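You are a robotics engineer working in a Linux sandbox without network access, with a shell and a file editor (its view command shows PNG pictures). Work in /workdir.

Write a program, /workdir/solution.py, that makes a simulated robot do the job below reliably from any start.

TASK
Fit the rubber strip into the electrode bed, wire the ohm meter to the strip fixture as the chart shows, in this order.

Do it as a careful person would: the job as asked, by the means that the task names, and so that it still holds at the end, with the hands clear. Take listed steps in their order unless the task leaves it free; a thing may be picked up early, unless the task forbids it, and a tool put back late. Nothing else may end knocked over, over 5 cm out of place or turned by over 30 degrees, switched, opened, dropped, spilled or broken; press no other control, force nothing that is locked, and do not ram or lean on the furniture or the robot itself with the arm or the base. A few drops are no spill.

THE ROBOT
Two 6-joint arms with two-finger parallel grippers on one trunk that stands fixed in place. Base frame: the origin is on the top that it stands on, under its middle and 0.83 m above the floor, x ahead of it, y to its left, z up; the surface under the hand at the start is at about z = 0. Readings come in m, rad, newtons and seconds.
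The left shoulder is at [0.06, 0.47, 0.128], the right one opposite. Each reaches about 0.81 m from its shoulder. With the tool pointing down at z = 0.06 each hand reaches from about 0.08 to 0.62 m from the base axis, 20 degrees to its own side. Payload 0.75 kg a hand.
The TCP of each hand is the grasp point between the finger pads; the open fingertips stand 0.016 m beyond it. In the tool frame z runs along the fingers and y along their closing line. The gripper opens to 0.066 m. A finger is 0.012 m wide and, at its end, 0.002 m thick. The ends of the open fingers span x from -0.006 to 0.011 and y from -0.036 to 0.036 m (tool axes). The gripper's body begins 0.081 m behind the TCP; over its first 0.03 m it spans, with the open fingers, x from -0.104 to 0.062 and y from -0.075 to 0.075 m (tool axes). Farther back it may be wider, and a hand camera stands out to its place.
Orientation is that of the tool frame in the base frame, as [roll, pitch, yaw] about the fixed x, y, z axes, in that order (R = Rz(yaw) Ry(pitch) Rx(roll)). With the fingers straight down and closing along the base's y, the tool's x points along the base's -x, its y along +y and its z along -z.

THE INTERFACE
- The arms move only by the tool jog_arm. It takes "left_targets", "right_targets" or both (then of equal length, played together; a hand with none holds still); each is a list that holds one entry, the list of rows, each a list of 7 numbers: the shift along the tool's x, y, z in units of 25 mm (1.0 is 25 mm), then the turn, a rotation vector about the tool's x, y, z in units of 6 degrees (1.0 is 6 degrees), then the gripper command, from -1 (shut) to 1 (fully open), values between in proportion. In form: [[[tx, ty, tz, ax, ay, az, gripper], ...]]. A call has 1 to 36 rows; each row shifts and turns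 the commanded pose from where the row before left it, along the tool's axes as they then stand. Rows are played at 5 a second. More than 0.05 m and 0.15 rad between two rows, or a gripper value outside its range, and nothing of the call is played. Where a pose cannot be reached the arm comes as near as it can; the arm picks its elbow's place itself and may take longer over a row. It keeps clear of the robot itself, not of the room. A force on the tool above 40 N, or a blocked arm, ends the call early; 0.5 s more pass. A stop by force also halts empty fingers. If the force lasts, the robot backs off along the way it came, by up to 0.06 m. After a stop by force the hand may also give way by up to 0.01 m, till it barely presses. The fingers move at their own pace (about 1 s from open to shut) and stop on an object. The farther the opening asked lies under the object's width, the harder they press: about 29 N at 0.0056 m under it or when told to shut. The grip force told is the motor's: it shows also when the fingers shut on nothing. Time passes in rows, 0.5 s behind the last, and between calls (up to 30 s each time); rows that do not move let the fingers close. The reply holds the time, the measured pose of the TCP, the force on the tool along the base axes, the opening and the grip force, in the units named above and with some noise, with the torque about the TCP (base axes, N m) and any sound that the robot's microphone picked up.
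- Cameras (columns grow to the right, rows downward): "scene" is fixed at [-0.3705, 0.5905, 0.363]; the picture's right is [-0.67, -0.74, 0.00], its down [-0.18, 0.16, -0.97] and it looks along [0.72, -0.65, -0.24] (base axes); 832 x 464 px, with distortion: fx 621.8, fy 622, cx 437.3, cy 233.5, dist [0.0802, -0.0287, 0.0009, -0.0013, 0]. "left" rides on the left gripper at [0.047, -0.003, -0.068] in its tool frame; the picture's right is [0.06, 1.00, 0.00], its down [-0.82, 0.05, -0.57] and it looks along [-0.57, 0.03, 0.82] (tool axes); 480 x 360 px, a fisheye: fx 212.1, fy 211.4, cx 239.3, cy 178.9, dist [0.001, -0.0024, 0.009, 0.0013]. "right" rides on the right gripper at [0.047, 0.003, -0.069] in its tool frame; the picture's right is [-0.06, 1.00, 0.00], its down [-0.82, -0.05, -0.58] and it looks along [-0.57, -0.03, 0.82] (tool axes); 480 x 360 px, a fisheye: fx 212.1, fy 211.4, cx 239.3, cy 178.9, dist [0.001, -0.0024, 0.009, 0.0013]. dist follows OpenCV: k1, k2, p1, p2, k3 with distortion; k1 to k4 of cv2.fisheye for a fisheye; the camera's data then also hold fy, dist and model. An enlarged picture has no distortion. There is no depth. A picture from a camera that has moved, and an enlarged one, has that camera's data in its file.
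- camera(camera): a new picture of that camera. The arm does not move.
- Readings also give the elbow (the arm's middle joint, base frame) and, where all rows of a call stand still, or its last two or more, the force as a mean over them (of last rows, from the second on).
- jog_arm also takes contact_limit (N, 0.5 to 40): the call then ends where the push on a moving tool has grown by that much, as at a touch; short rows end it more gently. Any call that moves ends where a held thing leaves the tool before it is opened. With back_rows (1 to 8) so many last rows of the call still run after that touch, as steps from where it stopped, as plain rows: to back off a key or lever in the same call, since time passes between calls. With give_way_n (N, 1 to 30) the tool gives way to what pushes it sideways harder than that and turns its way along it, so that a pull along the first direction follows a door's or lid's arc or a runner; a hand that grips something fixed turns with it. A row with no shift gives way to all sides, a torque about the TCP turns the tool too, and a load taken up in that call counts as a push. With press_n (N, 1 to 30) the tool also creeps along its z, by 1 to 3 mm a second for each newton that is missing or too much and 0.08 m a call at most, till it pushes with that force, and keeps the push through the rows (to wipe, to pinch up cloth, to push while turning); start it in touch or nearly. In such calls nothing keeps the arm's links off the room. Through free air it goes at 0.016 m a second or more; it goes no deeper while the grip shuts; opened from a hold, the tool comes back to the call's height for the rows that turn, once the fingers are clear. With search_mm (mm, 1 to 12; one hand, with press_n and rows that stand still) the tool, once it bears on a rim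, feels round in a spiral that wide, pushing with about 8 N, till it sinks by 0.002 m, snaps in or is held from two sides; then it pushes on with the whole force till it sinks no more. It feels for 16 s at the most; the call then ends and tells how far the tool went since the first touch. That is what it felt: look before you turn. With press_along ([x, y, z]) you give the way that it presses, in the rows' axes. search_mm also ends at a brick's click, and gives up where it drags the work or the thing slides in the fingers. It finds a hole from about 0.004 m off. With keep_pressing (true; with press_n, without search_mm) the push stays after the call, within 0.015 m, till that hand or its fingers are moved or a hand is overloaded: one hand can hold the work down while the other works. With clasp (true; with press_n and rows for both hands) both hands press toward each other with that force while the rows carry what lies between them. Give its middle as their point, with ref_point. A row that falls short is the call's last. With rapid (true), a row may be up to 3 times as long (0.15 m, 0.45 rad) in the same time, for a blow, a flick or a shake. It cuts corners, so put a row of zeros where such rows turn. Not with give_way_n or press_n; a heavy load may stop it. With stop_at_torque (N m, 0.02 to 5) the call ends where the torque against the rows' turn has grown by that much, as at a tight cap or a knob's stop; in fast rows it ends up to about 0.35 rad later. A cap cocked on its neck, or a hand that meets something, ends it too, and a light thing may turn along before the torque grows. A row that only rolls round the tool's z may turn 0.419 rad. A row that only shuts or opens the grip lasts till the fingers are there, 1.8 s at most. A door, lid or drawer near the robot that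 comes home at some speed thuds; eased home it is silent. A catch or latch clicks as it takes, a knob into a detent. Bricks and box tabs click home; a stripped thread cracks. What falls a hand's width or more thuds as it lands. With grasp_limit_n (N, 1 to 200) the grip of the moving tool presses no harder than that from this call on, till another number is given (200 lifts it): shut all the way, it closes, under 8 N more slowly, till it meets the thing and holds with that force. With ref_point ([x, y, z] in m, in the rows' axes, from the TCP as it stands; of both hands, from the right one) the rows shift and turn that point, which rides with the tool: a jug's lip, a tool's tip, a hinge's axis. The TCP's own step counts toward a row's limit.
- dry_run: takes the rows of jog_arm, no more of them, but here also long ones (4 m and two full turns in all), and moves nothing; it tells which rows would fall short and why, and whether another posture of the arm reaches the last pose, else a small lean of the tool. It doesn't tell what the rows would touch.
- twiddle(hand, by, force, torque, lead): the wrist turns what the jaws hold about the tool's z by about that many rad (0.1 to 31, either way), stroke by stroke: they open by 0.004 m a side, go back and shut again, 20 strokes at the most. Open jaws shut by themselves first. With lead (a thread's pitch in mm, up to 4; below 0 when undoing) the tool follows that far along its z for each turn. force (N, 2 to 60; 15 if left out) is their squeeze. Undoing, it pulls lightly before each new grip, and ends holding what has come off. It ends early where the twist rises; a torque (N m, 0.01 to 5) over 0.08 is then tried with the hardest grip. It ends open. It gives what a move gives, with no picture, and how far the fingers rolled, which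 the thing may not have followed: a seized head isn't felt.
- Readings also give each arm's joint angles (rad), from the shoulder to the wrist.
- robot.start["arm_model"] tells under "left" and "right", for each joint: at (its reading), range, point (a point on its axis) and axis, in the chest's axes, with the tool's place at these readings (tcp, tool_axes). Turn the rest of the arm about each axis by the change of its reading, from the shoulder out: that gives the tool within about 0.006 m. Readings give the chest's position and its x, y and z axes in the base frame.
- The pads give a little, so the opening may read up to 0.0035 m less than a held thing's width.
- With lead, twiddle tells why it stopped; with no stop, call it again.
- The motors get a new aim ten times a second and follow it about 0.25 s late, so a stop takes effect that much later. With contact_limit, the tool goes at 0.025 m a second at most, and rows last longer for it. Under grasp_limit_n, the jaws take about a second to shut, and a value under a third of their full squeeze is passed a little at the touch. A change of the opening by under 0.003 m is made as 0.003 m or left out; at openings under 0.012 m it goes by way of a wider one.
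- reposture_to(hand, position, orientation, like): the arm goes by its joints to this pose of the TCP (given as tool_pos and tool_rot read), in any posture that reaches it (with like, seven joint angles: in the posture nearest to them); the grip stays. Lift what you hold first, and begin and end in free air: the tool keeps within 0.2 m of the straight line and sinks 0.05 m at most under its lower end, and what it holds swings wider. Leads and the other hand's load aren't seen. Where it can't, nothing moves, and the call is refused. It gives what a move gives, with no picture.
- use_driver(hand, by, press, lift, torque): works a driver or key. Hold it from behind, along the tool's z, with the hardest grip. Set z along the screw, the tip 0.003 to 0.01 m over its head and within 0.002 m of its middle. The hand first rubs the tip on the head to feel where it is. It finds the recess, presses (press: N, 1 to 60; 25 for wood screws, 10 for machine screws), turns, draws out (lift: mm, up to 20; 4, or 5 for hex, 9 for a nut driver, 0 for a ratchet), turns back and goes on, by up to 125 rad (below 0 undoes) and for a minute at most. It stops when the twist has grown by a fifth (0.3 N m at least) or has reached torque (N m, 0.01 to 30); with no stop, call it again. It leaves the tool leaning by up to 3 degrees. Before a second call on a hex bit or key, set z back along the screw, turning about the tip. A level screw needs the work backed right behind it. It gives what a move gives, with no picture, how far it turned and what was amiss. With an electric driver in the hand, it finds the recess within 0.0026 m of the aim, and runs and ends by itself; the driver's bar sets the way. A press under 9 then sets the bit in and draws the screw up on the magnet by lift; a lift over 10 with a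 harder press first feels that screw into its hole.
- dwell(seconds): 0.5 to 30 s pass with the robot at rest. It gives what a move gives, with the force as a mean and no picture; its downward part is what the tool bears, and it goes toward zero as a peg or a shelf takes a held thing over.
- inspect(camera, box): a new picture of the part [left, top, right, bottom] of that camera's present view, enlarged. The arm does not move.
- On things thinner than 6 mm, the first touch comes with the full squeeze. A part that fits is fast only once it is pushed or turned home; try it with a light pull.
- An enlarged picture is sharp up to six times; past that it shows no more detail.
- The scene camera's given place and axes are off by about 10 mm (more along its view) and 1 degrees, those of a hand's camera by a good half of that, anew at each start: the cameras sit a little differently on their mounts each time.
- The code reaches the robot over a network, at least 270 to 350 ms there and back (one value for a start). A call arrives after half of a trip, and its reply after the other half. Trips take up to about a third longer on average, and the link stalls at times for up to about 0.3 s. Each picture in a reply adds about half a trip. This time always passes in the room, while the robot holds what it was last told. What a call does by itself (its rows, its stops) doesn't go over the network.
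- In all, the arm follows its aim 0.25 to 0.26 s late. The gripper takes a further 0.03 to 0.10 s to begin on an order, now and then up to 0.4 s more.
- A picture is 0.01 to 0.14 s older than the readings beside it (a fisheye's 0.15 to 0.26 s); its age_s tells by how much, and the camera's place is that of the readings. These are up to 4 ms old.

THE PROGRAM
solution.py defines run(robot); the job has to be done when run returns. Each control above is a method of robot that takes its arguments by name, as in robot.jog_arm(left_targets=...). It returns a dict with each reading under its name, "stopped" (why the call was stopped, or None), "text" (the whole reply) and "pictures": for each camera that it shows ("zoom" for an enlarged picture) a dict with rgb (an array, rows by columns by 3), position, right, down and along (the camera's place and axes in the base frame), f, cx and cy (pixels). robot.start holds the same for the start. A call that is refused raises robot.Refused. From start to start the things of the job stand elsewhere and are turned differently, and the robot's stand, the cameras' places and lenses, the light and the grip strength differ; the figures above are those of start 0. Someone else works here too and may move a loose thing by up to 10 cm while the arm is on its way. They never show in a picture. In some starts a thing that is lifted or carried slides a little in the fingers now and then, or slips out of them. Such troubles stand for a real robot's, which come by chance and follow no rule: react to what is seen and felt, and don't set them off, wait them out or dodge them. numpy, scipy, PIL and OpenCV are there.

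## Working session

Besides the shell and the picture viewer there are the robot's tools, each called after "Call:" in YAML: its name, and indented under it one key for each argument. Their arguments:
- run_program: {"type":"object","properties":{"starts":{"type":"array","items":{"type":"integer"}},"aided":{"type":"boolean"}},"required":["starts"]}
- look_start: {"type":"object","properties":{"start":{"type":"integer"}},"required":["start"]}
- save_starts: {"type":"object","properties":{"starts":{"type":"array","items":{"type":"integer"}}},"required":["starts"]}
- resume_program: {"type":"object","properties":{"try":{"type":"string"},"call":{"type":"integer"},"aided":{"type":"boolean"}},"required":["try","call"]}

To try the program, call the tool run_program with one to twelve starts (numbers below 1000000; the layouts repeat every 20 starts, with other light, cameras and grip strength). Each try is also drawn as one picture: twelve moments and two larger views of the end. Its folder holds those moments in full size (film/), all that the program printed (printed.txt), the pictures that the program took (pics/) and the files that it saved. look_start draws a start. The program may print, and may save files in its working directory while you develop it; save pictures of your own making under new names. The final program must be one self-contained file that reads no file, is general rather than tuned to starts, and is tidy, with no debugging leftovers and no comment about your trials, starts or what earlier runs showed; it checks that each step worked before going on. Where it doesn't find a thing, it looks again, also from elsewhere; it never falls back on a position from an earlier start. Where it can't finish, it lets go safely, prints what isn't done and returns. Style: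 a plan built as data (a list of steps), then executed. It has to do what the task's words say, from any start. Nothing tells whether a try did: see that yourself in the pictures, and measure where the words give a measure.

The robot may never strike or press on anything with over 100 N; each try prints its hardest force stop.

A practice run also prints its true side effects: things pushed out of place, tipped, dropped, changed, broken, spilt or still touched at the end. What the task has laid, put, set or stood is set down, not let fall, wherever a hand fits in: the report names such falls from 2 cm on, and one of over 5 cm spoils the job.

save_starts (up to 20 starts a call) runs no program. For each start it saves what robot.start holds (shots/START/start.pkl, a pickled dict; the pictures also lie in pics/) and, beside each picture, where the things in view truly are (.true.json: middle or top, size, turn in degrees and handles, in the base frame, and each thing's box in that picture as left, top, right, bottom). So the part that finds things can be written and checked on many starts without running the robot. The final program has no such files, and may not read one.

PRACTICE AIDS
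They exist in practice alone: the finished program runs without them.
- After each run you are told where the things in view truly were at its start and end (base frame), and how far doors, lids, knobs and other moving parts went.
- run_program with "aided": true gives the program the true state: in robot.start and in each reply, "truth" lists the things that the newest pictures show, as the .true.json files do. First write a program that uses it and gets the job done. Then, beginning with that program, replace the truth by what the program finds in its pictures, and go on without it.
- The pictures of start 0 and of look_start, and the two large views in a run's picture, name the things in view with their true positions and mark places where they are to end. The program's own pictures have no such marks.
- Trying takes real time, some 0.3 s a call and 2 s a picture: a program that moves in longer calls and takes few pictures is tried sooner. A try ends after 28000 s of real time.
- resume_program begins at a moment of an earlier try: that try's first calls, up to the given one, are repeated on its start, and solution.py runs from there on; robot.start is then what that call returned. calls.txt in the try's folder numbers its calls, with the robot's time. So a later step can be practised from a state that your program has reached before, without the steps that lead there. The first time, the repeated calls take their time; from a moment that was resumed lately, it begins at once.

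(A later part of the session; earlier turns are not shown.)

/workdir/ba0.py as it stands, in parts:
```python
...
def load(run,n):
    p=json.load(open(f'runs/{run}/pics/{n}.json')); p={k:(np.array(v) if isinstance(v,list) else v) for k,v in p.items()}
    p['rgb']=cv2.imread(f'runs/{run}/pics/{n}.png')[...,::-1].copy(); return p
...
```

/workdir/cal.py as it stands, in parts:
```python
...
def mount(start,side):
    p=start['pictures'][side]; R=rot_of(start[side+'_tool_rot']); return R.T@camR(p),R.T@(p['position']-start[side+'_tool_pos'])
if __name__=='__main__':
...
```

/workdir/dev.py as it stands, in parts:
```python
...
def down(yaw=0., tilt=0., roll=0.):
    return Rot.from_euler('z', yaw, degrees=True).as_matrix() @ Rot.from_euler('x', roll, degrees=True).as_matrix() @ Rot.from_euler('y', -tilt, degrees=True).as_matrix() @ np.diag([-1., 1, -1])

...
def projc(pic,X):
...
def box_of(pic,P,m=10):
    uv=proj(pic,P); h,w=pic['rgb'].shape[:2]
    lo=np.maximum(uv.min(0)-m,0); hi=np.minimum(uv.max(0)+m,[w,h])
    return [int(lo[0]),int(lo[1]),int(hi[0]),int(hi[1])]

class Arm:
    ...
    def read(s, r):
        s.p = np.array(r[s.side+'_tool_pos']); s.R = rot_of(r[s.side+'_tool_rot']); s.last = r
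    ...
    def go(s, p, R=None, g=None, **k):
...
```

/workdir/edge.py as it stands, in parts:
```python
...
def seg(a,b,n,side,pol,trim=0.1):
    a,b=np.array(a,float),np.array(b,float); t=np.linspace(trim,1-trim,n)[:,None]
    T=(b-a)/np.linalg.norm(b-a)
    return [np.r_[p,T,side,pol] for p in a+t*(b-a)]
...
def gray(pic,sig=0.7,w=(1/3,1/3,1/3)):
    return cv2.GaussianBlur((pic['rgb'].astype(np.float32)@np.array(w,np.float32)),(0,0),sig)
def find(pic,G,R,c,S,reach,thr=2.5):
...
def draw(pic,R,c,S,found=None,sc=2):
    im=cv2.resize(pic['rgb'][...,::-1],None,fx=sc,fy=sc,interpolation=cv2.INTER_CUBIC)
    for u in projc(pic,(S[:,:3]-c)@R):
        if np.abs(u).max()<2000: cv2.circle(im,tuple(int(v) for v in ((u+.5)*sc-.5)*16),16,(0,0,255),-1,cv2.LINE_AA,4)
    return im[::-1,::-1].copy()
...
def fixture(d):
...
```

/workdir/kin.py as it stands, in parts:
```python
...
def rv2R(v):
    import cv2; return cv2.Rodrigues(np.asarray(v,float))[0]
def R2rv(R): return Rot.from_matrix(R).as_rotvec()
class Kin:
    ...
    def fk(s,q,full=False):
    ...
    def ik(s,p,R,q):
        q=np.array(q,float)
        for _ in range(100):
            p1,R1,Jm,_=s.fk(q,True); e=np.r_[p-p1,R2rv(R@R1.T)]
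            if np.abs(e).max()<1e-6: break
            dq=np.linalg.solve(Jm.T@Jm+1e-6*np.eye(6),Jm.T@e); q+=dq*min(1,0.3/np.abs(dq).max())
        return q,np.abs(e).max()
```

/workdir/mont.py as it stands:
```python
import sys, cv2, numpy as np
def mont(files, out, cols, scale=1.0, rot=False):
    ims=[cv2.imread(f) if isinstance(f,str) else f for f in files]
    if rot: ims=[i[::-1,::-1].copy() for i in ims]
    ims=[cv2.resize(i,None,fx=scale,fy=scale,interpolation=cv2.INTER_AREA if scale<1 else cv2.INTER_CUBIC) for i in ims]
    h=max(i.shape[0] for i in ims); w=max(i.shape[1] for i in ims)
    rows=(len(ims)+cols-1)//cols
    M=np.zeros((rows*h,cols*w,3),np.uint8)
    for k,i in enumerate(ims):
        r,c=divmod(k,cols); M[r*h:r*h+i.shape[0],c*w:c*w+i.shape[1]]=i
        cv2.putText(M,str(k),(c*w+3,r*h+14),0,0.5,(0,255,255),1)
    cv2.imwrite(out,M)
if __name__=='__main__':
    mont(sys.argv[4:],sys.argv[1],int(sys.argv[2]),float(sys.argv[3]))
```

```bash
cd /workdir; cat >> dev.py <<'E'

class Rec:
    """logs every call"""
    def __init__(s,robot):
        s._r=robot; s.start=robot.start; s.Refused=robot.Refused; s.f=open('calls.pkl','wb'); pickle.dump(('start',{},robot.start),s.f)
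    def __getattr__(s,n):
        fn=getattr(s._r,n)
        def call(**k):
            r=fn(**k); pickle.dump((n,k,r),s.f); s.f.flush(); return r
        return call
def calls(run):
    out=[]; f=open(f'/workdir/runs/{run}/calls.pkl','rb')
    while True:
        try: out.append(pickle.load(f))
        except EOFError: return out
E
sed -i 's/^        print(s.side, .cmd./        if 0: print(s.side, "cmd"/' dev.py
cat > solution.py <<'E'
import sys; sys.path.insert(0,'/workdir')
from dev import *
from kin import *
def run(robot):
    robot=Rec(robot)
    L, R = Arm(robot,'left'), Arm(robot,'right')
    tr={t['name']:t for t in robot.start['truth']}
    bed=np.array(tr['electrode bed']['top']); bx,by=bed[:2]
    KR=Kin(robot.start,'right'); KL=Kin(robot.start,'left')
    L.go([0.3,0.3,0.22],down(0,20))
    R.go([bx-0.09,by,0.2],down(0,20))
    # fingers
    R.go([bx-0.1,by+0.05,0.2],down(0,55))
    for g in (1,0,-0.6,-1):
        R.go(R.cp,g=g,hold=5); robot.inspect(camera='right',box=[140,50,340,250])
    robot.inspect(camera='right',box=[200,130,280,210])
    R.go([0.28,-0.02,0.15],down(0,0),g=0)
    L.go([0.28,0.14,0.22],down(-90,35),hold=3); robot.inspect(camera='left',box=[150,20,330,200])
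    R.go([0.28,-0.02,0.15],down(90,0),hold=3); robot.inspect(camera='left',box=[150,20,330,200])
    L.go([0.3,0.3,0.22],down(0,20))
    R.go([bx-0.09,by,0.1],down(0,20))
    R.go([bx-0.09,by,0.06],down(0,20),hold=5)
    q0,_=KR.ik(R.cp,R.cR,KR.at); out=[]
    for a in [0,.005,.01,.015,.02,.025,.03,.025,.02,.015,.01,.005,0,-.005,-.01,-.015,-.02,-.025,-.03,-.03,-.03,-.03,-.02,-.01,0,.01,.02,.03,0,0,0,-.03,0,0,0]:
        qc=q0+a*np.array([.5,-.6,.6,1,1,1]); p,Rr=KR.fk(qc); r=R.go(p,Rr)
        out.append((r['clock'],qc,KR.ik(R.p,R.R,qc)[0],np.array(r['right_joint angles'])[J],r['right_contact_force']))
    pickle.dump(out,open('id.pkl','wb'))
    R.go([0.3,-0.2,0.2],down(0,20))
    pl=[t for t in robot.start['truth'] if t['name']=='yellow plug' and t['centre'][1]>0][0]['centre']
    for d,o in (([0,0,.07],(90,20)),([0,0,.07],(0,20)),([0.03,0,.07],(0,-10)),([0,0.03,.07],(90,-10))):
        L.go(np.array(pl)+d,down(*o),hold=4); r=robot.camera(camera='left'); robot.inspect(camera='left',box=box_of(r['pictures']['left'],np.array(pl)+.03*np.vstack([np.eye(3),-np.eye(3)])*[1,1.2,.3],5))
E
```

```text
(no output)
```

Call:
run_program:
  starts: [4]
  aided: true

```text
start 4: the program ran to its end; ended at 94 s after 68 calls; force stops 0; side effects: none; picture: runs/005_start4/film.png
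truly, at the start (base frame, m): rubber strip middle [0.41, -0.258, 0.019], turned -86.0 degrees; electrode bed top [0.387, -0.06, 0.067], turned -90.0 degrees; blue lead middle [0.164, -0.033, 0.011]; blue plug middle [0.148, 0.206, 0.014], turned 4.0 degrees; blue plug middle [0.179, -0.271, 0.014], turned 4.0 degrees; red lead middle [0.196, -0.031, 0.011]; red plug middle [0.18, 0.208, 0.014], turned 4.0 degrees; red plug middle [0.211, -0.269, 0.014], turned 4.0 degrees; green lead middle [0.228, -0.028, 0.011]; green plug middle [0.212, 0.21, 0.014], turned 4.0 degrees; green plug middle [0.243, -0.267, 0.014], turned 4.0 degrees; black lead middle [0.26, -0.026, 0.011]; black plug middle [0.244, 0.212, 0.014], turned 4.0 degrees; black plug middle [0.275, -0.265, 0.014], turned 4.0 degrees; yellow lead middle [0.292, -0.024, 0.011]; yellow plug middle [0.276, 0.214, 0.014], turned 4.0 degrees
truly, at the end (base frame, m): rubber strip middle [0.41, -0.258, 0.019], turned -86.0 degrees; electrode bed top [0.387, -0.06, 0.067], turned -90.0 degrees; blue lead middle [0.164, -0.033, 0.011]; blue plug middle [0.148, 0.206, 0.014], turned 4.0 degrees; blue plug middle [0.179, -0.271, 0.014], turned 4.0 degrees; red lead middle [0.196, -0.031, 0.011]; red plug middle [0.18, 0.208, 0.014], turned 4.0 degrees; red plug middle [0.211, -0.269, 0.014], turned 4.0 degrees; green lead middle [0.228, -0.028, 0.011]; green plug middle [0.212, 0.21, 0.014], turned 4.0 degrees; green plug middle [0.243, -0.267, 0.014], turned 4.0 degrees; black lead middle [0.26, -0.026, 0.011]; black plug middle [0.244, 0.212, 0.014], turned 4.0 degrees; black plug middle [0.275, -0.265, 0.014], turned 4.0 degrees; yellow lead middle [0.292, -0.024, 0.011]; yellow plug middle [0.276, 0.214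, 0.014], turned 4.0 degrees
```

```bash
cd /workdir; python3 -c "
from mont import mont
import glob,pickle,numpy as np
np.set_printoptions(precision=1,suppress=True,linewidth=200)
mont(sorted(glob.glob('runs/005_start4/pics/*zoom.png')),'v/a.png',4,1,rot=True)
o=pickle.load(open('runs/005_start4/id.pkl','rb'))
for t,qc,q,qr,f in o: print(t,(qc-o[0][1])[3]*1000//1,'e',(qc-q)*1000,'q',(q-o[0][2])*1000,f)
print((q-qr)*1000)
"
```

```text
38.4 0.0 e [ 0.1 12.2  1.7  1.  -5.9  2.5] q [0. 0. 0. 0. 0. 0.] [-0.3, 0.5, 2.0]
39.4 5.0 e [3.4 9.4 2.1 5.3 1.7 3.1] q [-0.8 -0.2  2.6  0.7 -2.6  4.4] [0.0, -1.2, 1.2]
40.3 10.0 e [ 4.   6.3 -0.3 10.5  6.3 -2. ] q [ 1.1 -0.1  7.9  0.5 -2.2 14.5] [1.3, 1.3, 1.3]
41.4 15.0 e [ 1.8  3.   0.5 12.8  2.  -7.5] q [ 5.9  0.2 10.2  3.3  7.1 25. ] [1.1, 0.1, 0.2]
42.4 20.0 e [ 1.9 -0.7  1.4 12.8  2.7 -3. ] q [ 8.2  0.9 12.3  8.3 11.4 25.5] [1.6, 2.6, 0.1]
43.3 25.0 e [ 3.9 -2.7  0.7  6.5  9.9 -0. ] q [ 8.7 -0.1 16.  19.5  9.2 27.6] [1.5, 3.8, 0.0]
44.3 30.0 e [ 2.5 -5.8  2.7  8.9  0.7 -1.5] q [12.7 -0.  17.  22.1 23.4 34. ] [0.9, 1.5, -0.3]
45.3 25.0 e [-0.  -2.8 -0.5  4.5 -1.3 -7.9] q [12.7 -0.  17.2 21.5 20.4 35.4] [0.0, 1.8, -0.1]
46.3 20.0 e [ 0.8 -0.7  2.4 -1.7 -9.4 -0. ] q [ 9.4  0.9 11.3 22.7 23.4 22.5] [-2.1, -4.6, -1.0]
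47.3 15.0 e [-1.9  2.9 -0.8  4.  -4.  -5. ] q [ 9.6  0.3 11.5 12.1 13.1 22.5] [-0.2, 0.5, 0.4]
48.3 10.0 e [-2.   6.1 -5.4  1.1 -4.9 -4.5] q [ 7.1  0.1 13.1 10.   9.  17. ] [-1.0, -2.1, 0.0]
49.3 5.0 e [-1.5  7.7 -6.   5.5 -0.7 -4.7] q [ 4.2  1.5 10.7  0.5 -0.2 12.2] [-1.6, -2.1, 0.9]
50.3 0.0 e [-1.6  8.8 -8.9  0.4 -1.9 -1.3] q [ 1.7  3.4 10.6  0.6 -4.   3.8] [-2.6, -3.2, 0.7]
51.3 -6.0 e [-0.2  6.8 -3.4 -3.3 -8.7 -3.1] q [-2.1  8.4  2.1 -0.7 -2.2  0.6] [-2.2, -5.0, -0.4]
52.3 -11.0 e [ -1.8   5.7  -2.1   0.7 -11.5  -5.3] q [-3.1 12.5 -2.2 -9.7 -4.4 -2.2] [-1.9, -3.5, 0.8]
53.3 -16.0 e [-1.5  6.5 -4.8  6.6 -3.3 -5.7] q [ -5.9  14.7  -2.5 -20.5 -17.6  -6.8] [-0.5, -3.2, 0.7]
54.3 -21.0 e [-2.6  6.6 -7.8  2.5 -6.5 -9.1] q [ -7.2  17.6  -2.5 -21.5 -19.4  -8.4] [-2.4, -5.2, 0.4]
55.3 -26.0 e [ -3.9   7.6  -5.4   6.1  -4.3 -11.8] q [ -8.5  19.6  -7.9 -30.1 -26.6 -10.7] [-1.4, -3.8, 0.9]
56.3 -31.0 e [-0.1  4.9 -1.6  0.3 -8.7 -1.7] q [-14.8  25.3 -14.7 -29.3 -27.2 -25.7] [-2.7, -5.8, 1.2]
57.3 -31.0 e [-0.3  4.3 -0.5  1.6 -9.7 -4.3] q [-14.6  25.9 -15.9 -30.6 -26.2 -23.2] [-1.2, -5.1, 0.5]
58.3 -31.0 e [ -0.2   3.8   0.8   1.4 -10.4  -3.9] q [-14.6  26.4 -17.1 -30.4 -25.6 -23.6] [-2.0, -4.7, 0.3]
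59.3 -31.0 e [ 0.3  4.5 -0.4  0.9 -7.8 -3.4] q [-15.1  25.7 -16.  -29.9 -28.1 -24.1] [-1.4, -4.6, 0.4]
60.3 -21.0 e [ 3.4 -2.3  5.6  9.   1.9 -1.8] q [-13.3  26.5 -15.9 -28.  -27.8 -15.7] [0.5, 1.1, 0.7]
61.3 -11.0 e [ 3.9 -8.7  9.8  6.5 -0.8  4.5] q [ -8.7  26.9 -14.1 -15.5 -15.1 -11.9] [2.2, 3.7, -0.2]
62.3 0.0 e [  1.2 -14.1   5.5  11.9   1.8  -6.5] q [ -1.   26.3  -3.8 -10.8  -7.8   9. ] [2.1, 5.1, -1.1]
63.3 10.0 e [  5.  -19.5   6.9   6.2  -1.4   2.8] q [ 0.2 25.7  0.8  4.8  5.5  9.7] [1.6, 4.7, -2.0]
64.3 20.0 e [  4.9 -17.6   6.9  10.2  -1.1   5.2] q [ 5.2 17.8  6.8 10.8 15.2 17.3] [3.6, 6.7, -1.5]
65.3 30.0 e [  1.  -18.9   3.2  15.8   2.8  -6.6] q [14.2 13.1 16.5 15.2 21.3 39.1] [3.1, 7.1, -1.5]
66.3 0.0 e [  1.3   0.9 -10.3  -0.7  -4.7  -2.9] q [-1.1 11.3 12.   1.7 -1.2  5.4] [-1.1, -2.9, -0.1]
67.3 0.0 e [ 0.6  0.5 -9.   1.5 -5.4 -4.4] q [-0.5 11.7 10.7 -0.4 -0.6  6.9] [-1.3, -2.1, -0.2]
68.3 0.0 e [ 1.   1.2 -9.5  0.9 -3.5 -3.6] q [-0.9 11.  11.2  0.1 -2.4  6.1] [-1.8, -2.4, 0.0]
69.3 -31.0 e [-1.7  7.4 -7.5  2.6 -5.9 -5.6] q [-13.2  22.8  -8.8 -31.5 -30.  -21.9] [-2.5, -5.4, -0.4]
70.3 0.0 e [  1.1 -11.1   7.4  14.6   1.5  -2.6] q [ -1.   23.3  -5.7 -13.5  -7.4   5.2] [2.6, 4.2, -1.1]
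71.3 0.0 e [  1.  -10.4   5.4  14.9   2.6  -3.4] q [ -0.8  22.6  -3.7 -13.8  -8.5   5.9] [2.3, 3.7, -2.0]
72.3 0.0 e [  0.9 -10.    4.7  14.9   2.8  -3.6] q [ -0.7  22.2  -3.1 -13.9  -8.7   6.1] [1.9, 4.4, -0.7]
[ 1.4 -0.4  1.4 -2.3 -1.2  0.1]
```

View /workdir/v/a.png

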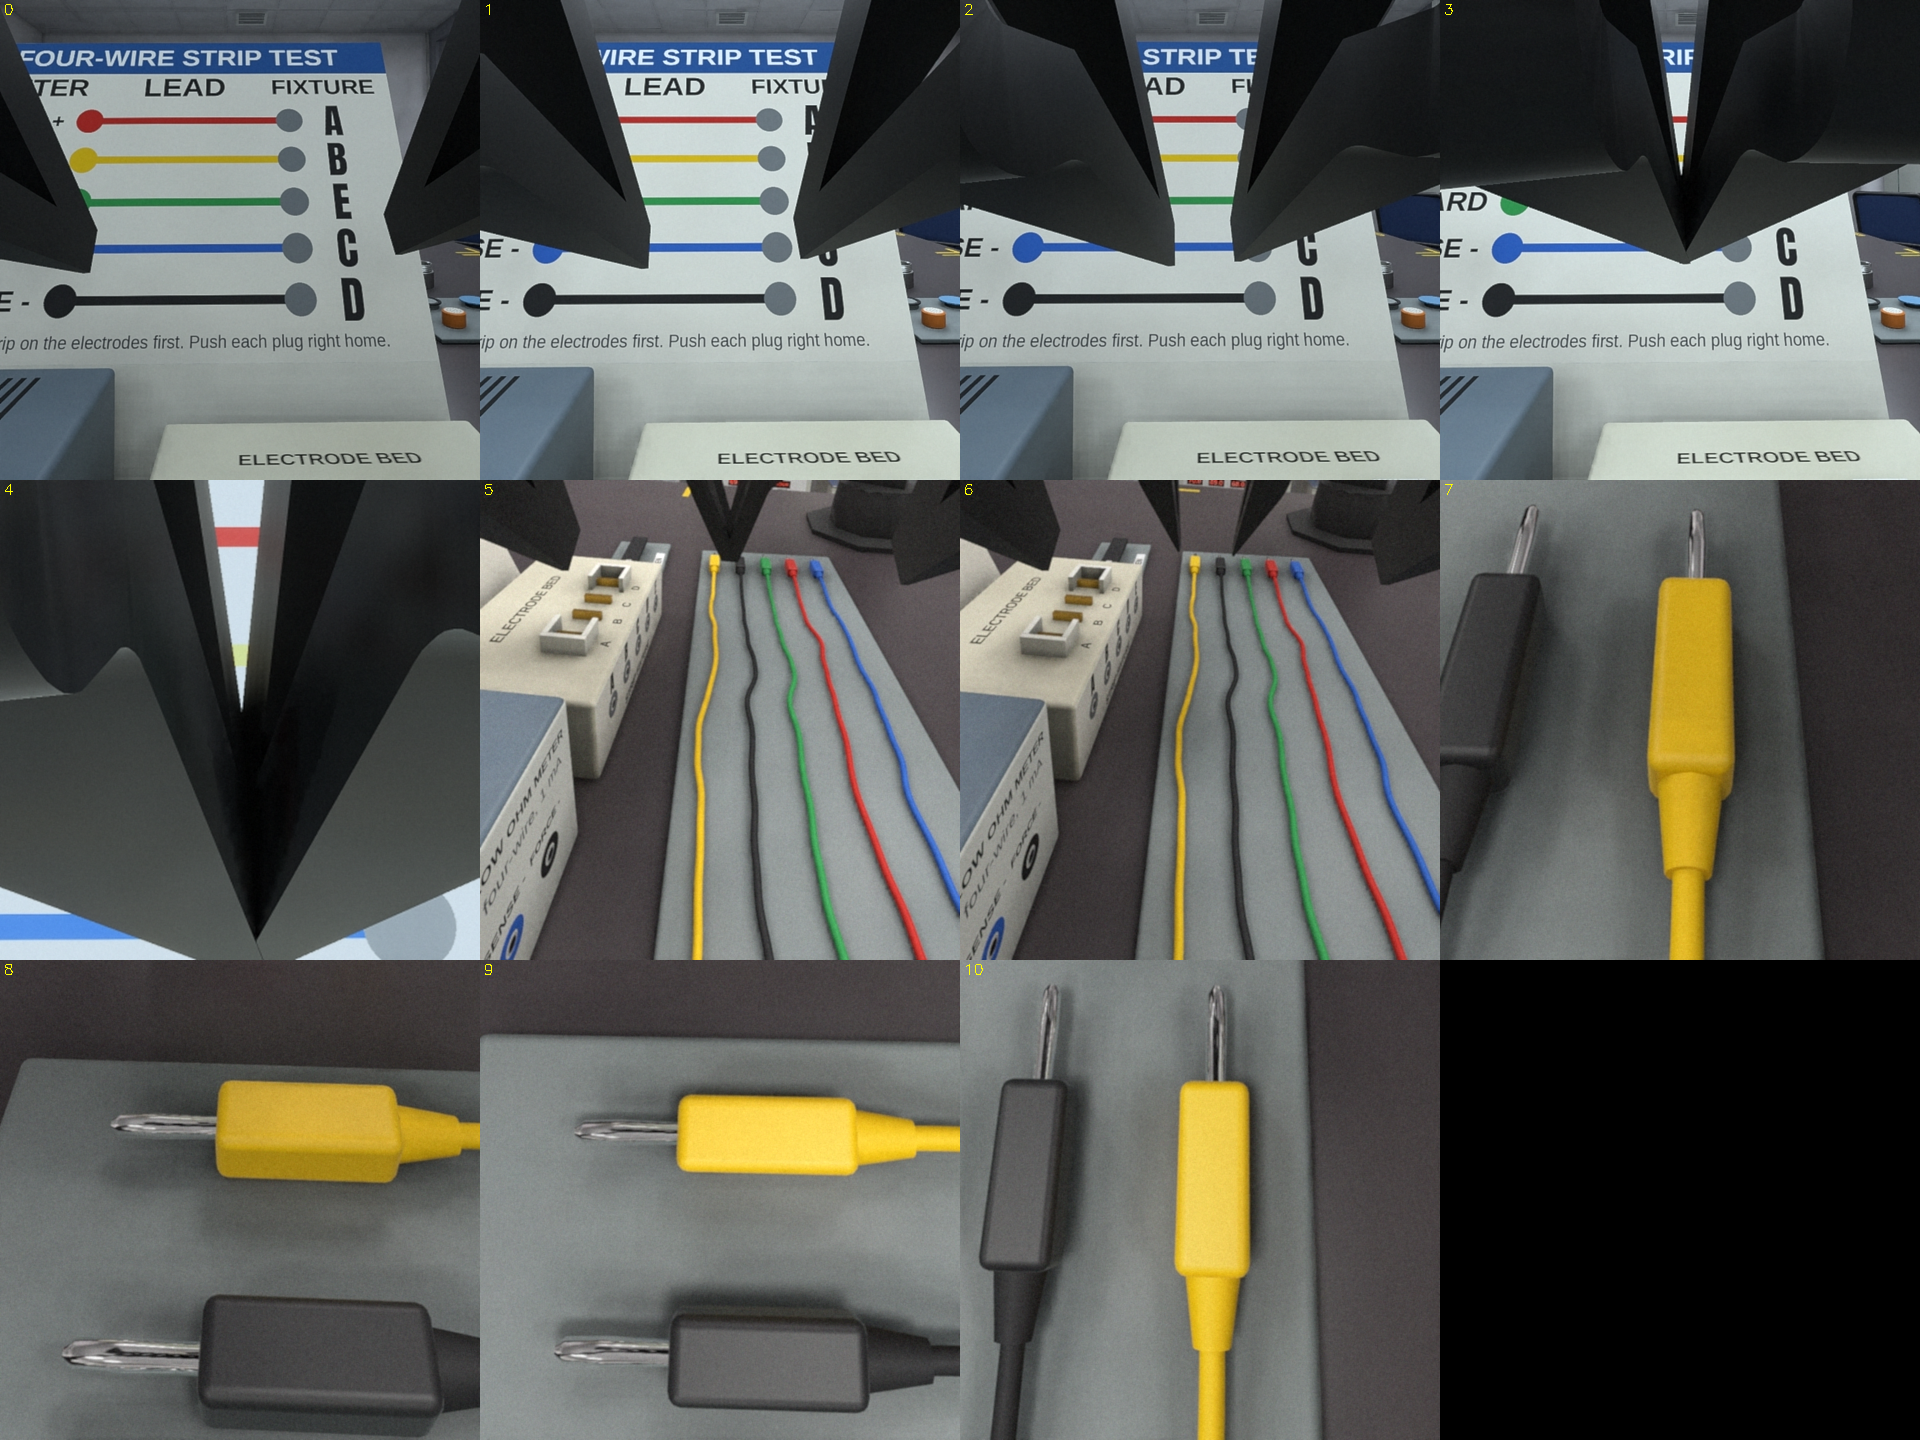

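```bash
cd /workdir; cat > fing.py <<'E'
from edge import *
from cal import mount
from mont import mont
C=calls('005_start4'); st=C[0][2]; Rm,tm=mount(st,'right'); print(Rm,tm); print(*mount(st,'left'))
pics=[];op=[]
for n,k,r in C:
    if n=='jog_arm': o=r['right_opening']
    if n=='inspect' and len(pics)<3: pics.append(r['pictures']['zoom']); op.append(o)
print(op)
O=[dict(aL=(90,272),bL=(97,230),aR=(394,254),bR=(384,214)),dict(aL=(168,268),bL=(170,226),aR=(320,258),bR=(313,218)),dict(aL=(214,266),bL=(214,224),aR=(275,261),bR=(270,221))]
def res(x):
    out=[]
    for p,o,ob in zip(pics,op,O):
        for n,uv in ob.items():
            P=(x[:3] if n[0]=='a' else x[3:6])*1e-3; s=1 if n[1]=='L' else -1
            out+=list(projc(p,(np.array([P[0],s*(o/2+P[1])+x[6]*1e-3,P[2]])-tm)@rv2R(x[7:10]*.01)@Rm)-(479-np.array(uv)))
    return np.r_[out,x[7:10]*.3]
r=least_squares(res,np.r_[3,0,16,-3,0,16,0,0,0,0.]); print(r.x,np.abs(r.fun).max())
def model(d,o):
    S=[]
    for s in(1,-1):
        f=lambda P:np.array([P[0],s*(o/2+P[1]),P[2]])
        a,b,e,u=d[:3],d[3:6],d[6:9],d[9:12]
        S+=seg(f(a),f(b),8,[0,-s,0],1,.15)+seg(f(a),f(e),16,[0,s*.5,1],1,.08)+seg(f(b),f(u),16,[0,-s,0],1,.08)
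    return np.array(S)
x=r.x; d=np.r_[x[:6],x[0]+6,x[1]+10,x[2]-15,x[3]-4,x[4]+.5,x[5]-20]*1e-3; R=rv2R(x[7:10]*.01)@Rm; c=tm-[0,x[6]*1e-3,0]
G=[gray(p) for p in pics]
for reach in (14,8,4,2,2):
    F=[find(p,g,R,c,model(d,o),reach,5) for p,g,o in zip(pics,G,op)]
    def res(x):
        dd=d+x[:12]*1e-3; out=[((projc(p,(model(dd,o)[ok,:3]-c-[0,x[12]*1e-3,0])@rv2R(x[13:]*.01)@R)-q[ok])*n[ok]).sum(1) for p,o,(q,n,ok) in zip(pics,op,F)]
        return np.concatenate(out+[x*np.r_[[.05]*8,5,.05,.05,5,.01,1,5,1]])
    r=least_squares(res,np.zeros(16),loss='cauchy',f_scale=reach/6); x=r.x
    d+=x[:12]*1e-3; c=c+[0,x[12]*1e-3,0]; R=rv2R(x[13:]*.01)@R
    print((d*1000).round(2),c*1000,np.degrees(R2rv(R@Rm.T)),np.median(np.abs(r.fun)))
mont([draw(p,R,c,model(d,o))[200:650] for p,o in zip(pics,op)][:2],'v/a.png',2,.8)
# all starts
rows=[]
for s in range(20):
    st=pickle.load(open(f'shots/{s}/start.pkl','rb'))
    for side in('left','right'):
        p=st['pictures'][side]; Rm,tm=mount(st,side); S=model(d,st[side+'_opening']); G=gray(p,1.); gx=cv2.Sobel(G,5,1,0)/8; gy=cv2.Sobel(G,5,0,1)/8
        P=S[:,:3]; uv=projc(p,(P-tm)@Rm); t=projc(p,(P+1e-4*S[:,3:6]-tm)@Rm)-uv; t/=np.linalg.norm(t,axis=1)[:,None]
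        n=np.c_[-t[:,1],t[:,0]]; n*=np.sign((n*(projc(p,(P+1e-4*S[:,6:9]-tm)@Rm)-uv)).sum(1))[:,None]
        best=np.zeros(3)
        for sc in(1.2,.25):
            V=best+np.stack(np.meshgrid(*[np.arange(-14,15)*sc*1e-3]*3),-1).reshape(-1,3)
            uv=projc(p,(P[None]-tm-V[:,None])@Rm).astype(np.float32)
            g=np.clip(cv2.remap(gx,uv[...,0],uv[...,1],1)*n[:,0]+cv2.remap(gy,uv[...,0],uv[...,1],1)*n[:,1],-8,8).mean(1); best=V[g.argmax()]
        rows.append(np.r_[best*1000,g.max()])
        if s in(0,1,4): print(s,side,rows[-1])
rows=np.array(rows); print(rows.mean(0),rows.std(0),np.median(rows,0)); print((rows[:,:3]@Rm).std(0),np.abs((rows[:,:3]-rows[:,:3].mean(0))@Rm).max(0))
E
python3 fing.py
```

```text
[[-0.06  -0.816 -0.574]
 [ 0.998 -0.049 -0.035]
 [ 0.001 -0.575  0.818]] [ 0.047  0.003 -0.069]
[[ 0.061 -0.817 -0.573]
 [ 0.998  0.05   0.035]
 [-0.    -0.574  0.819]] [ 0.047 -0.003 -0.068]
[0.066, 0.033, 0.013]
[14.309  0.151 15.977  4.999 -0.104 14.835  0.675  0.01  -0.     0.253] 1.0663639759548005
[15.13 -0.03 15.12  4.77 -0.14 14.94 16.78 18.69  0.97 -2.14  1.66 -5.17] [ 46.738   2.911 -69.039] [0.11  0.001 0.059] 0.10644808647792825
[15.08 -0.08 14.93  4.75 -0.1  15.07 16.89  5.56  0.97 -2.64  1.89 -5.17] [ 46.738   2.831 -69.039] [0.061 0.001 0.056] 0.09530830891798836
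[14.99 -0.03 15.11  4.78 -0.12 14.98 16.99  8.53  0.98 -2.7   1.94 -5.17] [ 46.738   2.873 -69.039] [0.079 0.    0.077] 0.07802814547589622
[15.03 -0.01 15.19  4.78 -0.13 14.97 17.18  8.6   0.98 -2.71  1.95 -5.17] [ 46.738   2.928 -69.039] [0.103 0.    0.098] 0.08029278189793293
[15.02 -0.01 15.2   4.78 -0.13 14.97 17.2   8.57  0.98 -2.72  1.95 -5.17] [ 46.738   2.935 -69.039] [0.107 0.    0.099] 0.0809397191335017
0 left [5.5   3.85  4.1   7.907]
0 right [ 7.15   6.45  -8.75   7.924]
1 left [0.95  5.3   2.45  7.363]
1 right [-1.7   2.6  -3.55  8.  ]
4 left [7.45  2.4   9.1   6.677]
4 right [-0.25  -0.75   0.75   7.837]
[ 5.014  0.867 -0.36   7.411] [4.6   3.349 4.971 0.601] [4.775 1.2   0.6   7.49 ]
[3.276 3.169 6.026] [ 8.181  7.515 13.022]
```

View /workdir/v/a.png

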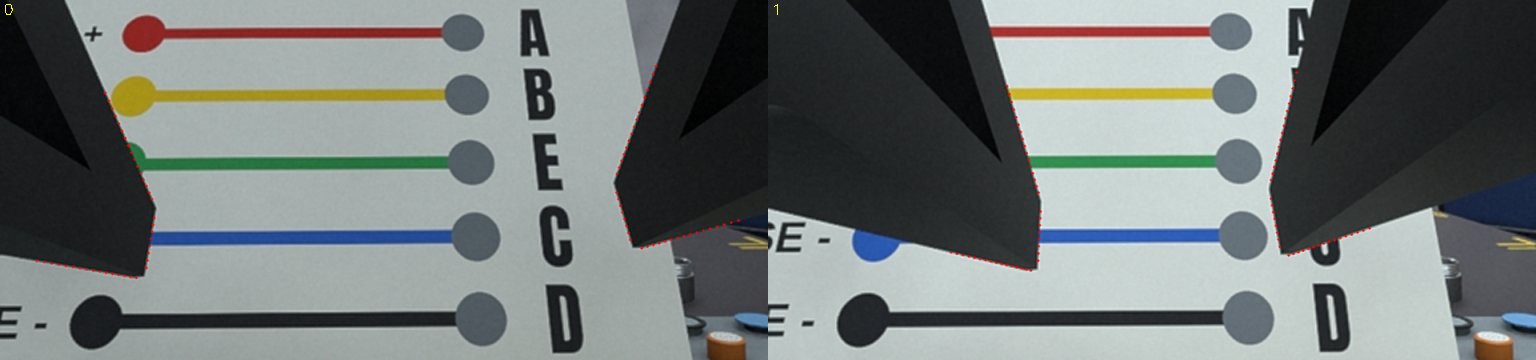

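```bash
cd /workdir
cat > p1_geom.py <<'E'
"""Fit the rubber strip into the electrode bed, then wire the ohm meter to the fixture.

The arms' readings are several degrees off, so each arm first calibrates itself on the two boxes. From
then on every thing is placed by fitting its edges to pictures of the hand cameras.
"""
import cv2
import numpy as np
from scipy.spatial.transform import Rotation

MM = 0.001
DEG = np.pi / 180
X, Y, Z = np.eye(3)


class Trouble(Exception):
    """A step did not work out."""


# ---------------------------------------------------------------- poses (4 x 4)

def turn(vector):
    return cv2.Rodrigues(np.asarray(vector, float))[0]


def turn_vector(matrix):
    return Rotation.from_matrix(matrix).as_rotvec()


def pose(place=(0, 0, 0), axes=np.eye(3)):
    T = np.eye(4)
    T[:3, :3], T[:3, 3] = axes, place
    return T


def squared(axes):
    u, _, v = np.linalg.svd(axes)
    return u @ v


def inv(T):
    return pose(-T[:3, :3].T @ T[:3, 3], T[:3, :3].T)


def apply(T, points):
    return np.asarray(points, float) @ T[:3, :3].T + T[:3, 3]


def step_pose(v):
    """The pose of a small step [shift, turn]."""
    return pose(v[:3], turn(v[3:]))


def step_between(A, B):
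    D = inv(A) @ B
    return np.r_[D[:3, 3], turn_vector(D[:3, :3])]


def level(place, yaw=0.0):
    return pose(place, turn(Z * yaw))


def yaw_of(T):
    return np.arctan2(T[1, 0], T[0, 0])


def shifted(T, by):
    return pose(T[:3, 3] + by, T[:3, :3])


def hand_pose(place, yaw=0.0, tilt=0.0, roll=0.0):
    """Fingers down and camera looking along yaw; tilt swings the fingers forward."""
    return pose(place, turn(Z * yaw) @ turn(X * roll) @ turn(-Y * tilt) @ np.diag([-1.0, 1.0, -1.0]))


def unit(v):
    return v / np.maximum(np.linalg.norm(v, axis=-1, keepdims=True), 1e-12)


def spread(shift_mm, turn_deg):
    """Covariance of a pose from its standard deviations."""
    return np.diag(np.r_[np.ones(3) * shift_mm * MM, np.ones(3) * turn_deg * DEG] ** 2)


E
cat > p2_vision.py <<'E'
# ---------------------------------------------------------------- pictures and edge fitting

class Picture:
    """A hand camera's picture; `eye` is the camera's calibrated pose, `veil` hides the fingers."""

    def __init__(self, data):
        self.data = data
        self.rgb = data["rgb"].astype(np.float32)
        self.height, self.width = self.rgb.shape[:2]
        axes = np.array([data["right"], data["down"], data["along"]]).T
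        self.read_eye = pose(data["position"], squared(axes))
        self.eye = self.read_eye
        self.joints = None
        self.veil = np.zeros((0, 3, 3))

    def project(self, points):
        """Pixels of points given in the camera's frame."""
        d = self.data
        x, y, z = points[..., 0], points[..., 1], points[..., 2]
        if d.get("model") == "fisheye":
            r = np.hypot(x, y) + 1e-12
            t = np.arctan2(r, z)
            scale = t * np.polyval(np.r_[d["dist"][::-1], 1], t * t) / r
        else:
            scale = 1 / np.maximum(z, 1e-4)
        return np.stack([d["cx"] + d["f"] * x * scale, d["cy"] + d.get("fy", d["f"]) * y * scale], -1)

    def shows(self, points, margin=0.01):
        """Which points (camera frame) lie in the picture and clear of the fingers."""
        uv, rays = self.project(points), unit(points)
        inside = (uv > 2).all(-1) & (uv < [self.width - 3, self.height - 3]).all(-1) & (rays[..., 2] > 0.45)
        for planes in self.veil:
            inside &= (rays @ planes.T).max(-1) > margin
        return inside

    def flatten(self, plane, size, grain):
        """The picture laid onto the xy plane of a pose, centred on it, and where that is in view."""
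        u, v = np.meshgrid(*[(np.arange(int(s / grain)) - int(s / grain) // 2) * grain for s in size])
        points = apply(inv(self.eye) @ plane, np.dstack([u, v, 0 * u]))
        return sample(self.rgb, self.project(points)), self.shows(points)


def sample(image, uv):
    uv = np.asarray(uv, np.float32)
    return cv2.remap(image, uv[..., 0], uv[..., 1], cv2.INTER_LINEAR, borderMode=cv2.BORDER_REPLICATE)


def blur(image, sigma):
    return cv2.GaussianBlur(image, (0, 0), sigma)


# An edge sample is a row [point, tangent, side, sign]: with sign 1 the picture's tone rises toward
# side, with -1 it falls, with 0 it may do either.

def line(a, b, side, sign, count, trim=0.1):
    a, b = np.asarray(a, float), np.asarray(b, float)
    points = a + np.linspace(trim, 1 - trim, count)[:, None] * (b - a)
    return np.c_[points, np.tile(np.r_[unit(b - a), side, sign], (count, 1))]


def ring(centre, radius, sign, count):
    """A circle round the x axis."""
    a = np.arange(count) * 2 * np.pi / count
    out = np.c_[0 * a, np.cos(a), np.sin(a)]
    return np.c_[centre + radius * out, np.cross(X, out), out, np.full(count, sign)]


def edge_pixels(picture, T, edges):
    """Where the samples fall in the picture, and their normals there."""
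    points = apply(T, edges[:, :3])
    uv = picture.project(points)
    along = unit(picture.project(points + 1e-4 * edges[:, 3:6] @ T[:3, :3].T) - uv)
    side = picture.project(points + 1e-4 * edges[:, 6:9] @ T[:3, :3].T) - uv
    normal = along[:, ::-1] * [-1, 1]
    return uv, normal * np.sign((normal * side).sum(1))[:, None]


def edges_in_view(picture, shape, T):
    edges = shape(inv(T)[:3, 3])
    return edges[picture.shows(apply(T, edges[:, :3]))]


def seek_edges(tone, uv, normal, sign, reach, least):
    """For each sample, the strongest step of tone along its normal: its offset, and whether there is one."""
    offsets = np.arange(-reach - 1.5, reach + 1.51, 0.5)
    across = uv[:, None] + normal[:, None] * offsets[:, None]
    along = (normal[:, ::-1] * [-1, 1])[:, None]
    profile = np.mean([sample(tone, across + k * along) for k in (-2, -1, 0, 1, 2)], 0)
    slope = profile[:, 2:] - profile[:, :-2]
    slope = np.where(sign[:, None] == 0, np.abs(slope), slope * sign[:, None])
    k = slope[:, 1:-1].argmax(1) + 1
    before, peak, after = (slope[np.arange(len(k)), k + j] for j in (-1, 0, 1))
    found = (peak > least) & (peak >= before) & (peak >= after)
    fine = 0.25 * (before - after) / np.minimum(before - 2 * peak + after, -1e-6)
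    return offsets[k + 1] + np.clip(fine, -0.5, 0.5), found


def search_pose(picture, tone, shape, T, cov, cap=6.0):
    """The pose near T at which the shape's edges lie best on the picture's, from coarse to fine."""
    edges = edges_in_view(picture, shape, T)
    if len(edges) < 8:
        return T
    edges = edges[::1 + len(edges) // 200]
    uv, normal = edge_pixels(picture, T, edges)
    random = np.random.default_rng(0)
    root = np.linalg.cholesky(cov)
    seeds, width = np.zeros((1, 6)), None
    for count, scale in ((5000, 1.0), (2500, 0.3), (1200, 0.1)):
        draws = seeds[random.integers(len(seeds), size=count)] + scale * random.normal(size=(count, 6))
        draws[:len(seeds)] = seeds
        steps = draws @ root.T
        points = edges[:, :3] @ Rotation.from_rotvec(steps[:, 3:]).as_matrix().transpose(0, 2, 1)
        moved = picture.project(apply(T, points + steps[:, None, :3]))
        width = width or np.median(np.abs(((moved - uv) * normal).sum(-1)))
        sigma = np.clip(0.3 * width * scale, 1.0, 8.0)
        soft = blur(tone, sigma)
        slope = (sample(soft, moved + normal * sigma / 2) - sample(soft, moved - normal * sigma / 2))
        slope = np.where(edges[:, 9] == 0, np.abs(slope), slope * edges[:, 9])
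        score = np.tanh(slope / cap).mean(1) - 0.004 * (draws ** 2).sum(1)
        seeds = draws[np.argsort(-score)[:12]]
    return T @ step_pose(root @ seeds[0])


class Fit:
    """A shape's pose in the camera's frame, its covariance, and the share of its edges that were met."""

    def __init__(self, T, cov, share, count):
        self.T, self.cov, self.share, self.count = T, cov, share, count


def fit_shape(picture, tone, shape, expected, cov, start=None, least=2.0, reaches=(6, 4, 3, 2, 2)):
    """Fit a shape, expected at a pose with that covariance, to the steps of tone in a picture."""
    T = search_pose(picture, tone, shape, expected if start is None else start, cov)
    tone, prior = blur(tone, 0.8), np.linalg.inv(cov)
    for reach in reaches:
        edges = edges_in_view(picture, shape, T)
        if len(edges) < 8:
            return Fit(T, cov, 0.0, 0)
        uv, normal = edge_pixels(picture, T, edges)
        offset, found = seek_edges(tone, uv, normal, edges[:, 9], reach, least)
        target = uv + normal * offset[:, None]
        for _ in range(4):
            points = apply(T, edges[:, :3])
            uv = picture.project(points)
            miss = ((uv - target) * normal).sum(1)
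            pull = np.stack([((picture.project(points + 1e-6 * a) - uv) * normal).sum(1) / 1e-6
                             for a in T[:3, :3].T], 1)
            rows = np.c_[pull, np.cross(edges[:, :3], pull)]
            weight = found / (1 + (miss / (0.35 * reach)) ** 2) / 1.2 ** 2
            information = rows.T @ (rows * weight[:, None]) + prior
            gradient = rows.T @ (weight * miss) + prior @ step_between(expected, T)
            T = T @ step_pose(-np.linalg.solve(information, gradient))
    met = found & (np.abs(miss) < 1.3)
    return Fit(T, np.linalg.inv(information), met.mean(), int(met.sum()))


E
cat > p3_shapes.py <<'E'
# ---------------------------------------------------------------- shapes
# A shape is a function from the camera's place, in the thing's frame, to the edge samples seen from there.

# A finger's outline for shut jaws (tool frame): far flank, far and near corner of its end, near flank.
FINGER = np.array([[-9.2, 2.0, -4.9], [-1.7, -0.1, 15.3], [8.5, 0.0, 15.5], [10.7, 8.6, 1.3]]) * MM

# A box's frame lies on the table under the middle of its front; x points into it.
BOX_SIZE = {"fixture": np.array([119.2, 93.9, 56.1]) * MM, "meter": np.array([119.0, 93.9, 92.5]) * MM}
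SOCKETS = {"fixture": ["A", "B", "C", "D", "E"],
           "meter": ["FORCE +", "SENSE +", "GUARD", "SENSE -", "FORCE -"]}
SOCKET_PLACES = np.array([[0, 64 - 32 * k, 30] for k in range(5)]) * MM
SOCKET_RINGS = ((8.5 * MM, 1, 24), (4.25 * MM, -1, 12), (2.4 * MM, 1, 8))
BED = np.array([35.7, 0, 71.4]) * MM  # the middle of the bed, level with the top of its brackets


def finger_outline(opening, side):
    return (FINGER + Y * opening / 2) * [1, side, 1]


def fingers_shape(opening):
    parts = []
    for side in (1, -1):
        flank, far, near, back = finger_outline(opening, side)
        parts += [line(far, flank, -side * Y, 1, 16), line(far, near, -side * Y, 1, 10, 0.15),
                  line(near, back, Z + side * Y / 2, 1, 16)]
    return lambda eye: np.vstack(parts)


def bracket_edges():
    parts = []
    for end in (1, -1):
        def at(x, y):
            return BED + np.array([x, end * y, 0]) * MM
        parts += [line(at(-15, 55), at(15, 55), Y, 0, 12), line(at(-11, 51), at(11, 51), -end * Y, -1, 8)]
        for f in (1, -1):
            parts += [line(at(15 * f, 30), at(15 * f, 55), X, 0, 10),
                      line(at(11 * f, 30), at(11 * f, 51), -f * X, -1, 8),
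                      line(at(11 * f, 30), at(15 * f, 30), Y, 0, 3, 0.3)]
    return np.vstack(parts)


def box_shape(name):
    depth, half, height = BOX_SIZE[name]
    front = [ring(place, *r) for place in SOCKET_PLACES for r in SOCKET_RINGS]
    front += [line([0, -half, 0], [0, half, 0], Z, 1, 24)]
    top = [line([0, -half, height], [0, half, height], Z, 0, 16)]
    for s in (1, -1):
        front += [line([0, s * half, 0], [0, s * half, height], -s * Y, 1, 10)]
        top += [line([0, s * half, height], [depth, s * half, height], Y, 0, 12)]
    if name == "fixture":
        top += [bracket_edges()]

    def shape(eye):
        return np.vstack(top + front if unit(eye - SOCKET_PLACES[2])[0] < -0.25 else top)
    return shape


def whiteness(rgb):
    return rgb.min(-1)


def front_template(grain):
    """The lower front of either box, as its whiteness looks from straight ahead; centred on the sockets."""
    y, z = np.meshgrid(np.arange(-100 * MM, 100.1 * MM, grain), np.arange(-36 * MM, 36.1 * MM, grain))
    radius = np.min([np.hypot(y - place[1], z) for place in SOCKET_PLACES], 0)
    face = (np.abs(y) < 94 * MM) & (z < 30 * MM)
    dark = (radius < 8.5 * MM) & ((radius > 4.25 * MM) | (radius < 2.4 * MM))
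    return blur((face & ~dark).astype(np.float32), 1.0)[z[:, 0] > -11 * MM]


def find_front(picture, name):
    """Search a whole picture for a box's row of sockets; gives the box's rough pose, or None."""
    grain, reach, size = 1.5 * MM, 0.26, (0.8, 0.3)
    template = front_template(grain)
    origin = picture.eye[:3, 3]
    best = (0.5, None)
    for distance in reach * 1.06 ** np.arange(-6, 6):
        for roll in np.arange(-9, 10, 3) * DEG:
            centre = np.array([origin[0] + 0.75 * distance, origin[1], SOCKET_PLACES[2, 2]])
            centre[2] = origin[2] + (centre[2] - origin[2]) * distance / reach
            plane = pose(centre, turn(X * roll) @ np.array([-Y, -Z, X]).T)
            flat, seen = picture.flatten(plane, size, grain)
            match = cv2.matchTemplate(blur(whiteness(flat), 0.8) * seen, template, cv2.TM_CCOEFF_NORMED)
            for _ in range(2):
                _, score, _, (column, row) = cv2.minMaxLoc(match)
                match[:, max(0, column - 60):column + 60] = 0
                pixel = np.array([column + template.shape[1] / 2, row + 10.5 * MM / grain])
                shift = (pixel - np.array(flat.shape[1::-1]) // 2) * grain
                T = plane @ pose(np.r_[shift, 0], np.array([Z, -X, -Y]).T) @ pose(-SOCKET_PLACES[2])
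                if score > best[0] and box_kind(picture, T) == name:
                    best = (score, T)
    return best[1]


def box_kind(picture, T):
    """The meter's sockets are coloured, the fixture's are grey."""
    rims = np.array([ring(place, 6.4 * MM, 0, 12)[:, :3] for place in SOCKET_PLACES[:4]])
    colours = sample(picture.rgb, picture.project(apply(inv(picture.eye) @ T, rims))).mean(1)
    shares = colours / (colours.sum(1, keepdims=True) + 1)
    return "meter" if shares.std(0).max() > 0.035 else "fixture"


E
cat > t_front.py <<'E'
import pickle,time,sys
exec(open('p1_geom.py').read()+open('p2_vision.py').read()+open('p3_shapes.py').read())
np.set_printoptions(precision=3,suppress=True)
for run in ['004_start0','004_start1','004_start4']:
    log=pickle.load(open(f'runs/{run}/log.pkl','rb'))
    for side in('right','left'):
        d=[r['pictures'][side] for r in log[1:] if side in r['pictures']][0]; p=Picture(d)
        for name in('fixture','meter'):
            t=time.time(); T=find_front(p,name)
            if T is None: print(run,side,name,None); continue
            f=fit_shape(p,whiteness(p.rgb),box_shape(name),inv(p.eye)@T,spread(8,4))
            W=p.eye@f.T
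            print(run,side,name,T[:3,3],turn_vector(T[:3,:3])/DEG,'->',W[:3,3],turn_vector(W[:3,:3])/DEG,round(f.share,2),f.count,round(time.time()-t,1))
E
python3 t_front.py
```

```text
004_start0 right fixture [ 0.283  0.014 -0.056] [-6.  0.  0.] -> [ 0.278  0.016 -0.054] [-5.967  3.978  0.827] 0.22 36 2.2
004_start0 right meter [ 0.283 -0.055 -0.058] [9. 0. 0.] -> [ 0.274 -0.045 -0.062] [ 6.203 -2.785  7.365] 0.53 24 1.8
004_start0 left fixture [ 0.29   0.076 -0.075] [9. 0. 0.] -> [ 0.296  0.067 -0.069] [-1.552 12.322  3.359] 0.27 72 2.0
004_start0 left meter [0.377 0.15  0.02 ] [-9.  0.  0.] -> [0.374 0.152 0.024] [-4.544 -4.847  5.591] 0.89 272 2.0
004_start1 right fixture [ 0.232 -0.058 -0.063] [-6.  0.  0.] -> [ 0.239 -0.046 -0.064] [-0.695 -0.272 -0.828] 0.36 65 1.8
004_start1 right meter [ 0.302  0.088 -0.062] [3. 0. 0.] -> [ 0.288  0.079 -0.047] [ 0.188  7.819 -2.909] 0.74 225 1.7
004_start1 left fixture [ 0.231  0.03  -0.063] [9. 0. 0.] -> [ 0.219  0.026 -0.087] [13.285  1.206 -1.165] 0.37 53 1.8
004_start1 left meter [0.288 0.081 0.007] [0. 0. 0.] -> [0.291 0.081 0.005] [-2.068 -1.246 -1.592] 0.9 275 1.9
004_start4 right fixture [ 0.329 -0.051 -0.006] [3. 0. 0.] -> [ 0.333 -0.05  -0.01 ] [ 2.791  1.385 -1.382] 0.77 330 1.9
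004_start4 right meter [ 0.34   0.174 -0.002] [6. 0. 0.] -> [ 0.341  0.174 -0.003] [ 3.784  1.854 -0.644] 0.72 218 1.8
004_start4 left fixture [ 0.283  0.066 -0.064] [9. 0. 0.] -> [ 0.274  0.056 -0.038] [ 7.357 -0.626  4.889] 0.22 49 1.8
004_start4 left meter [0.352 0.145 0.01 ] [3. 0. 0.] -> [0.348 0.145 0.013] [-0.151 -1.635 -2.173] 0.84 254 1.7
```

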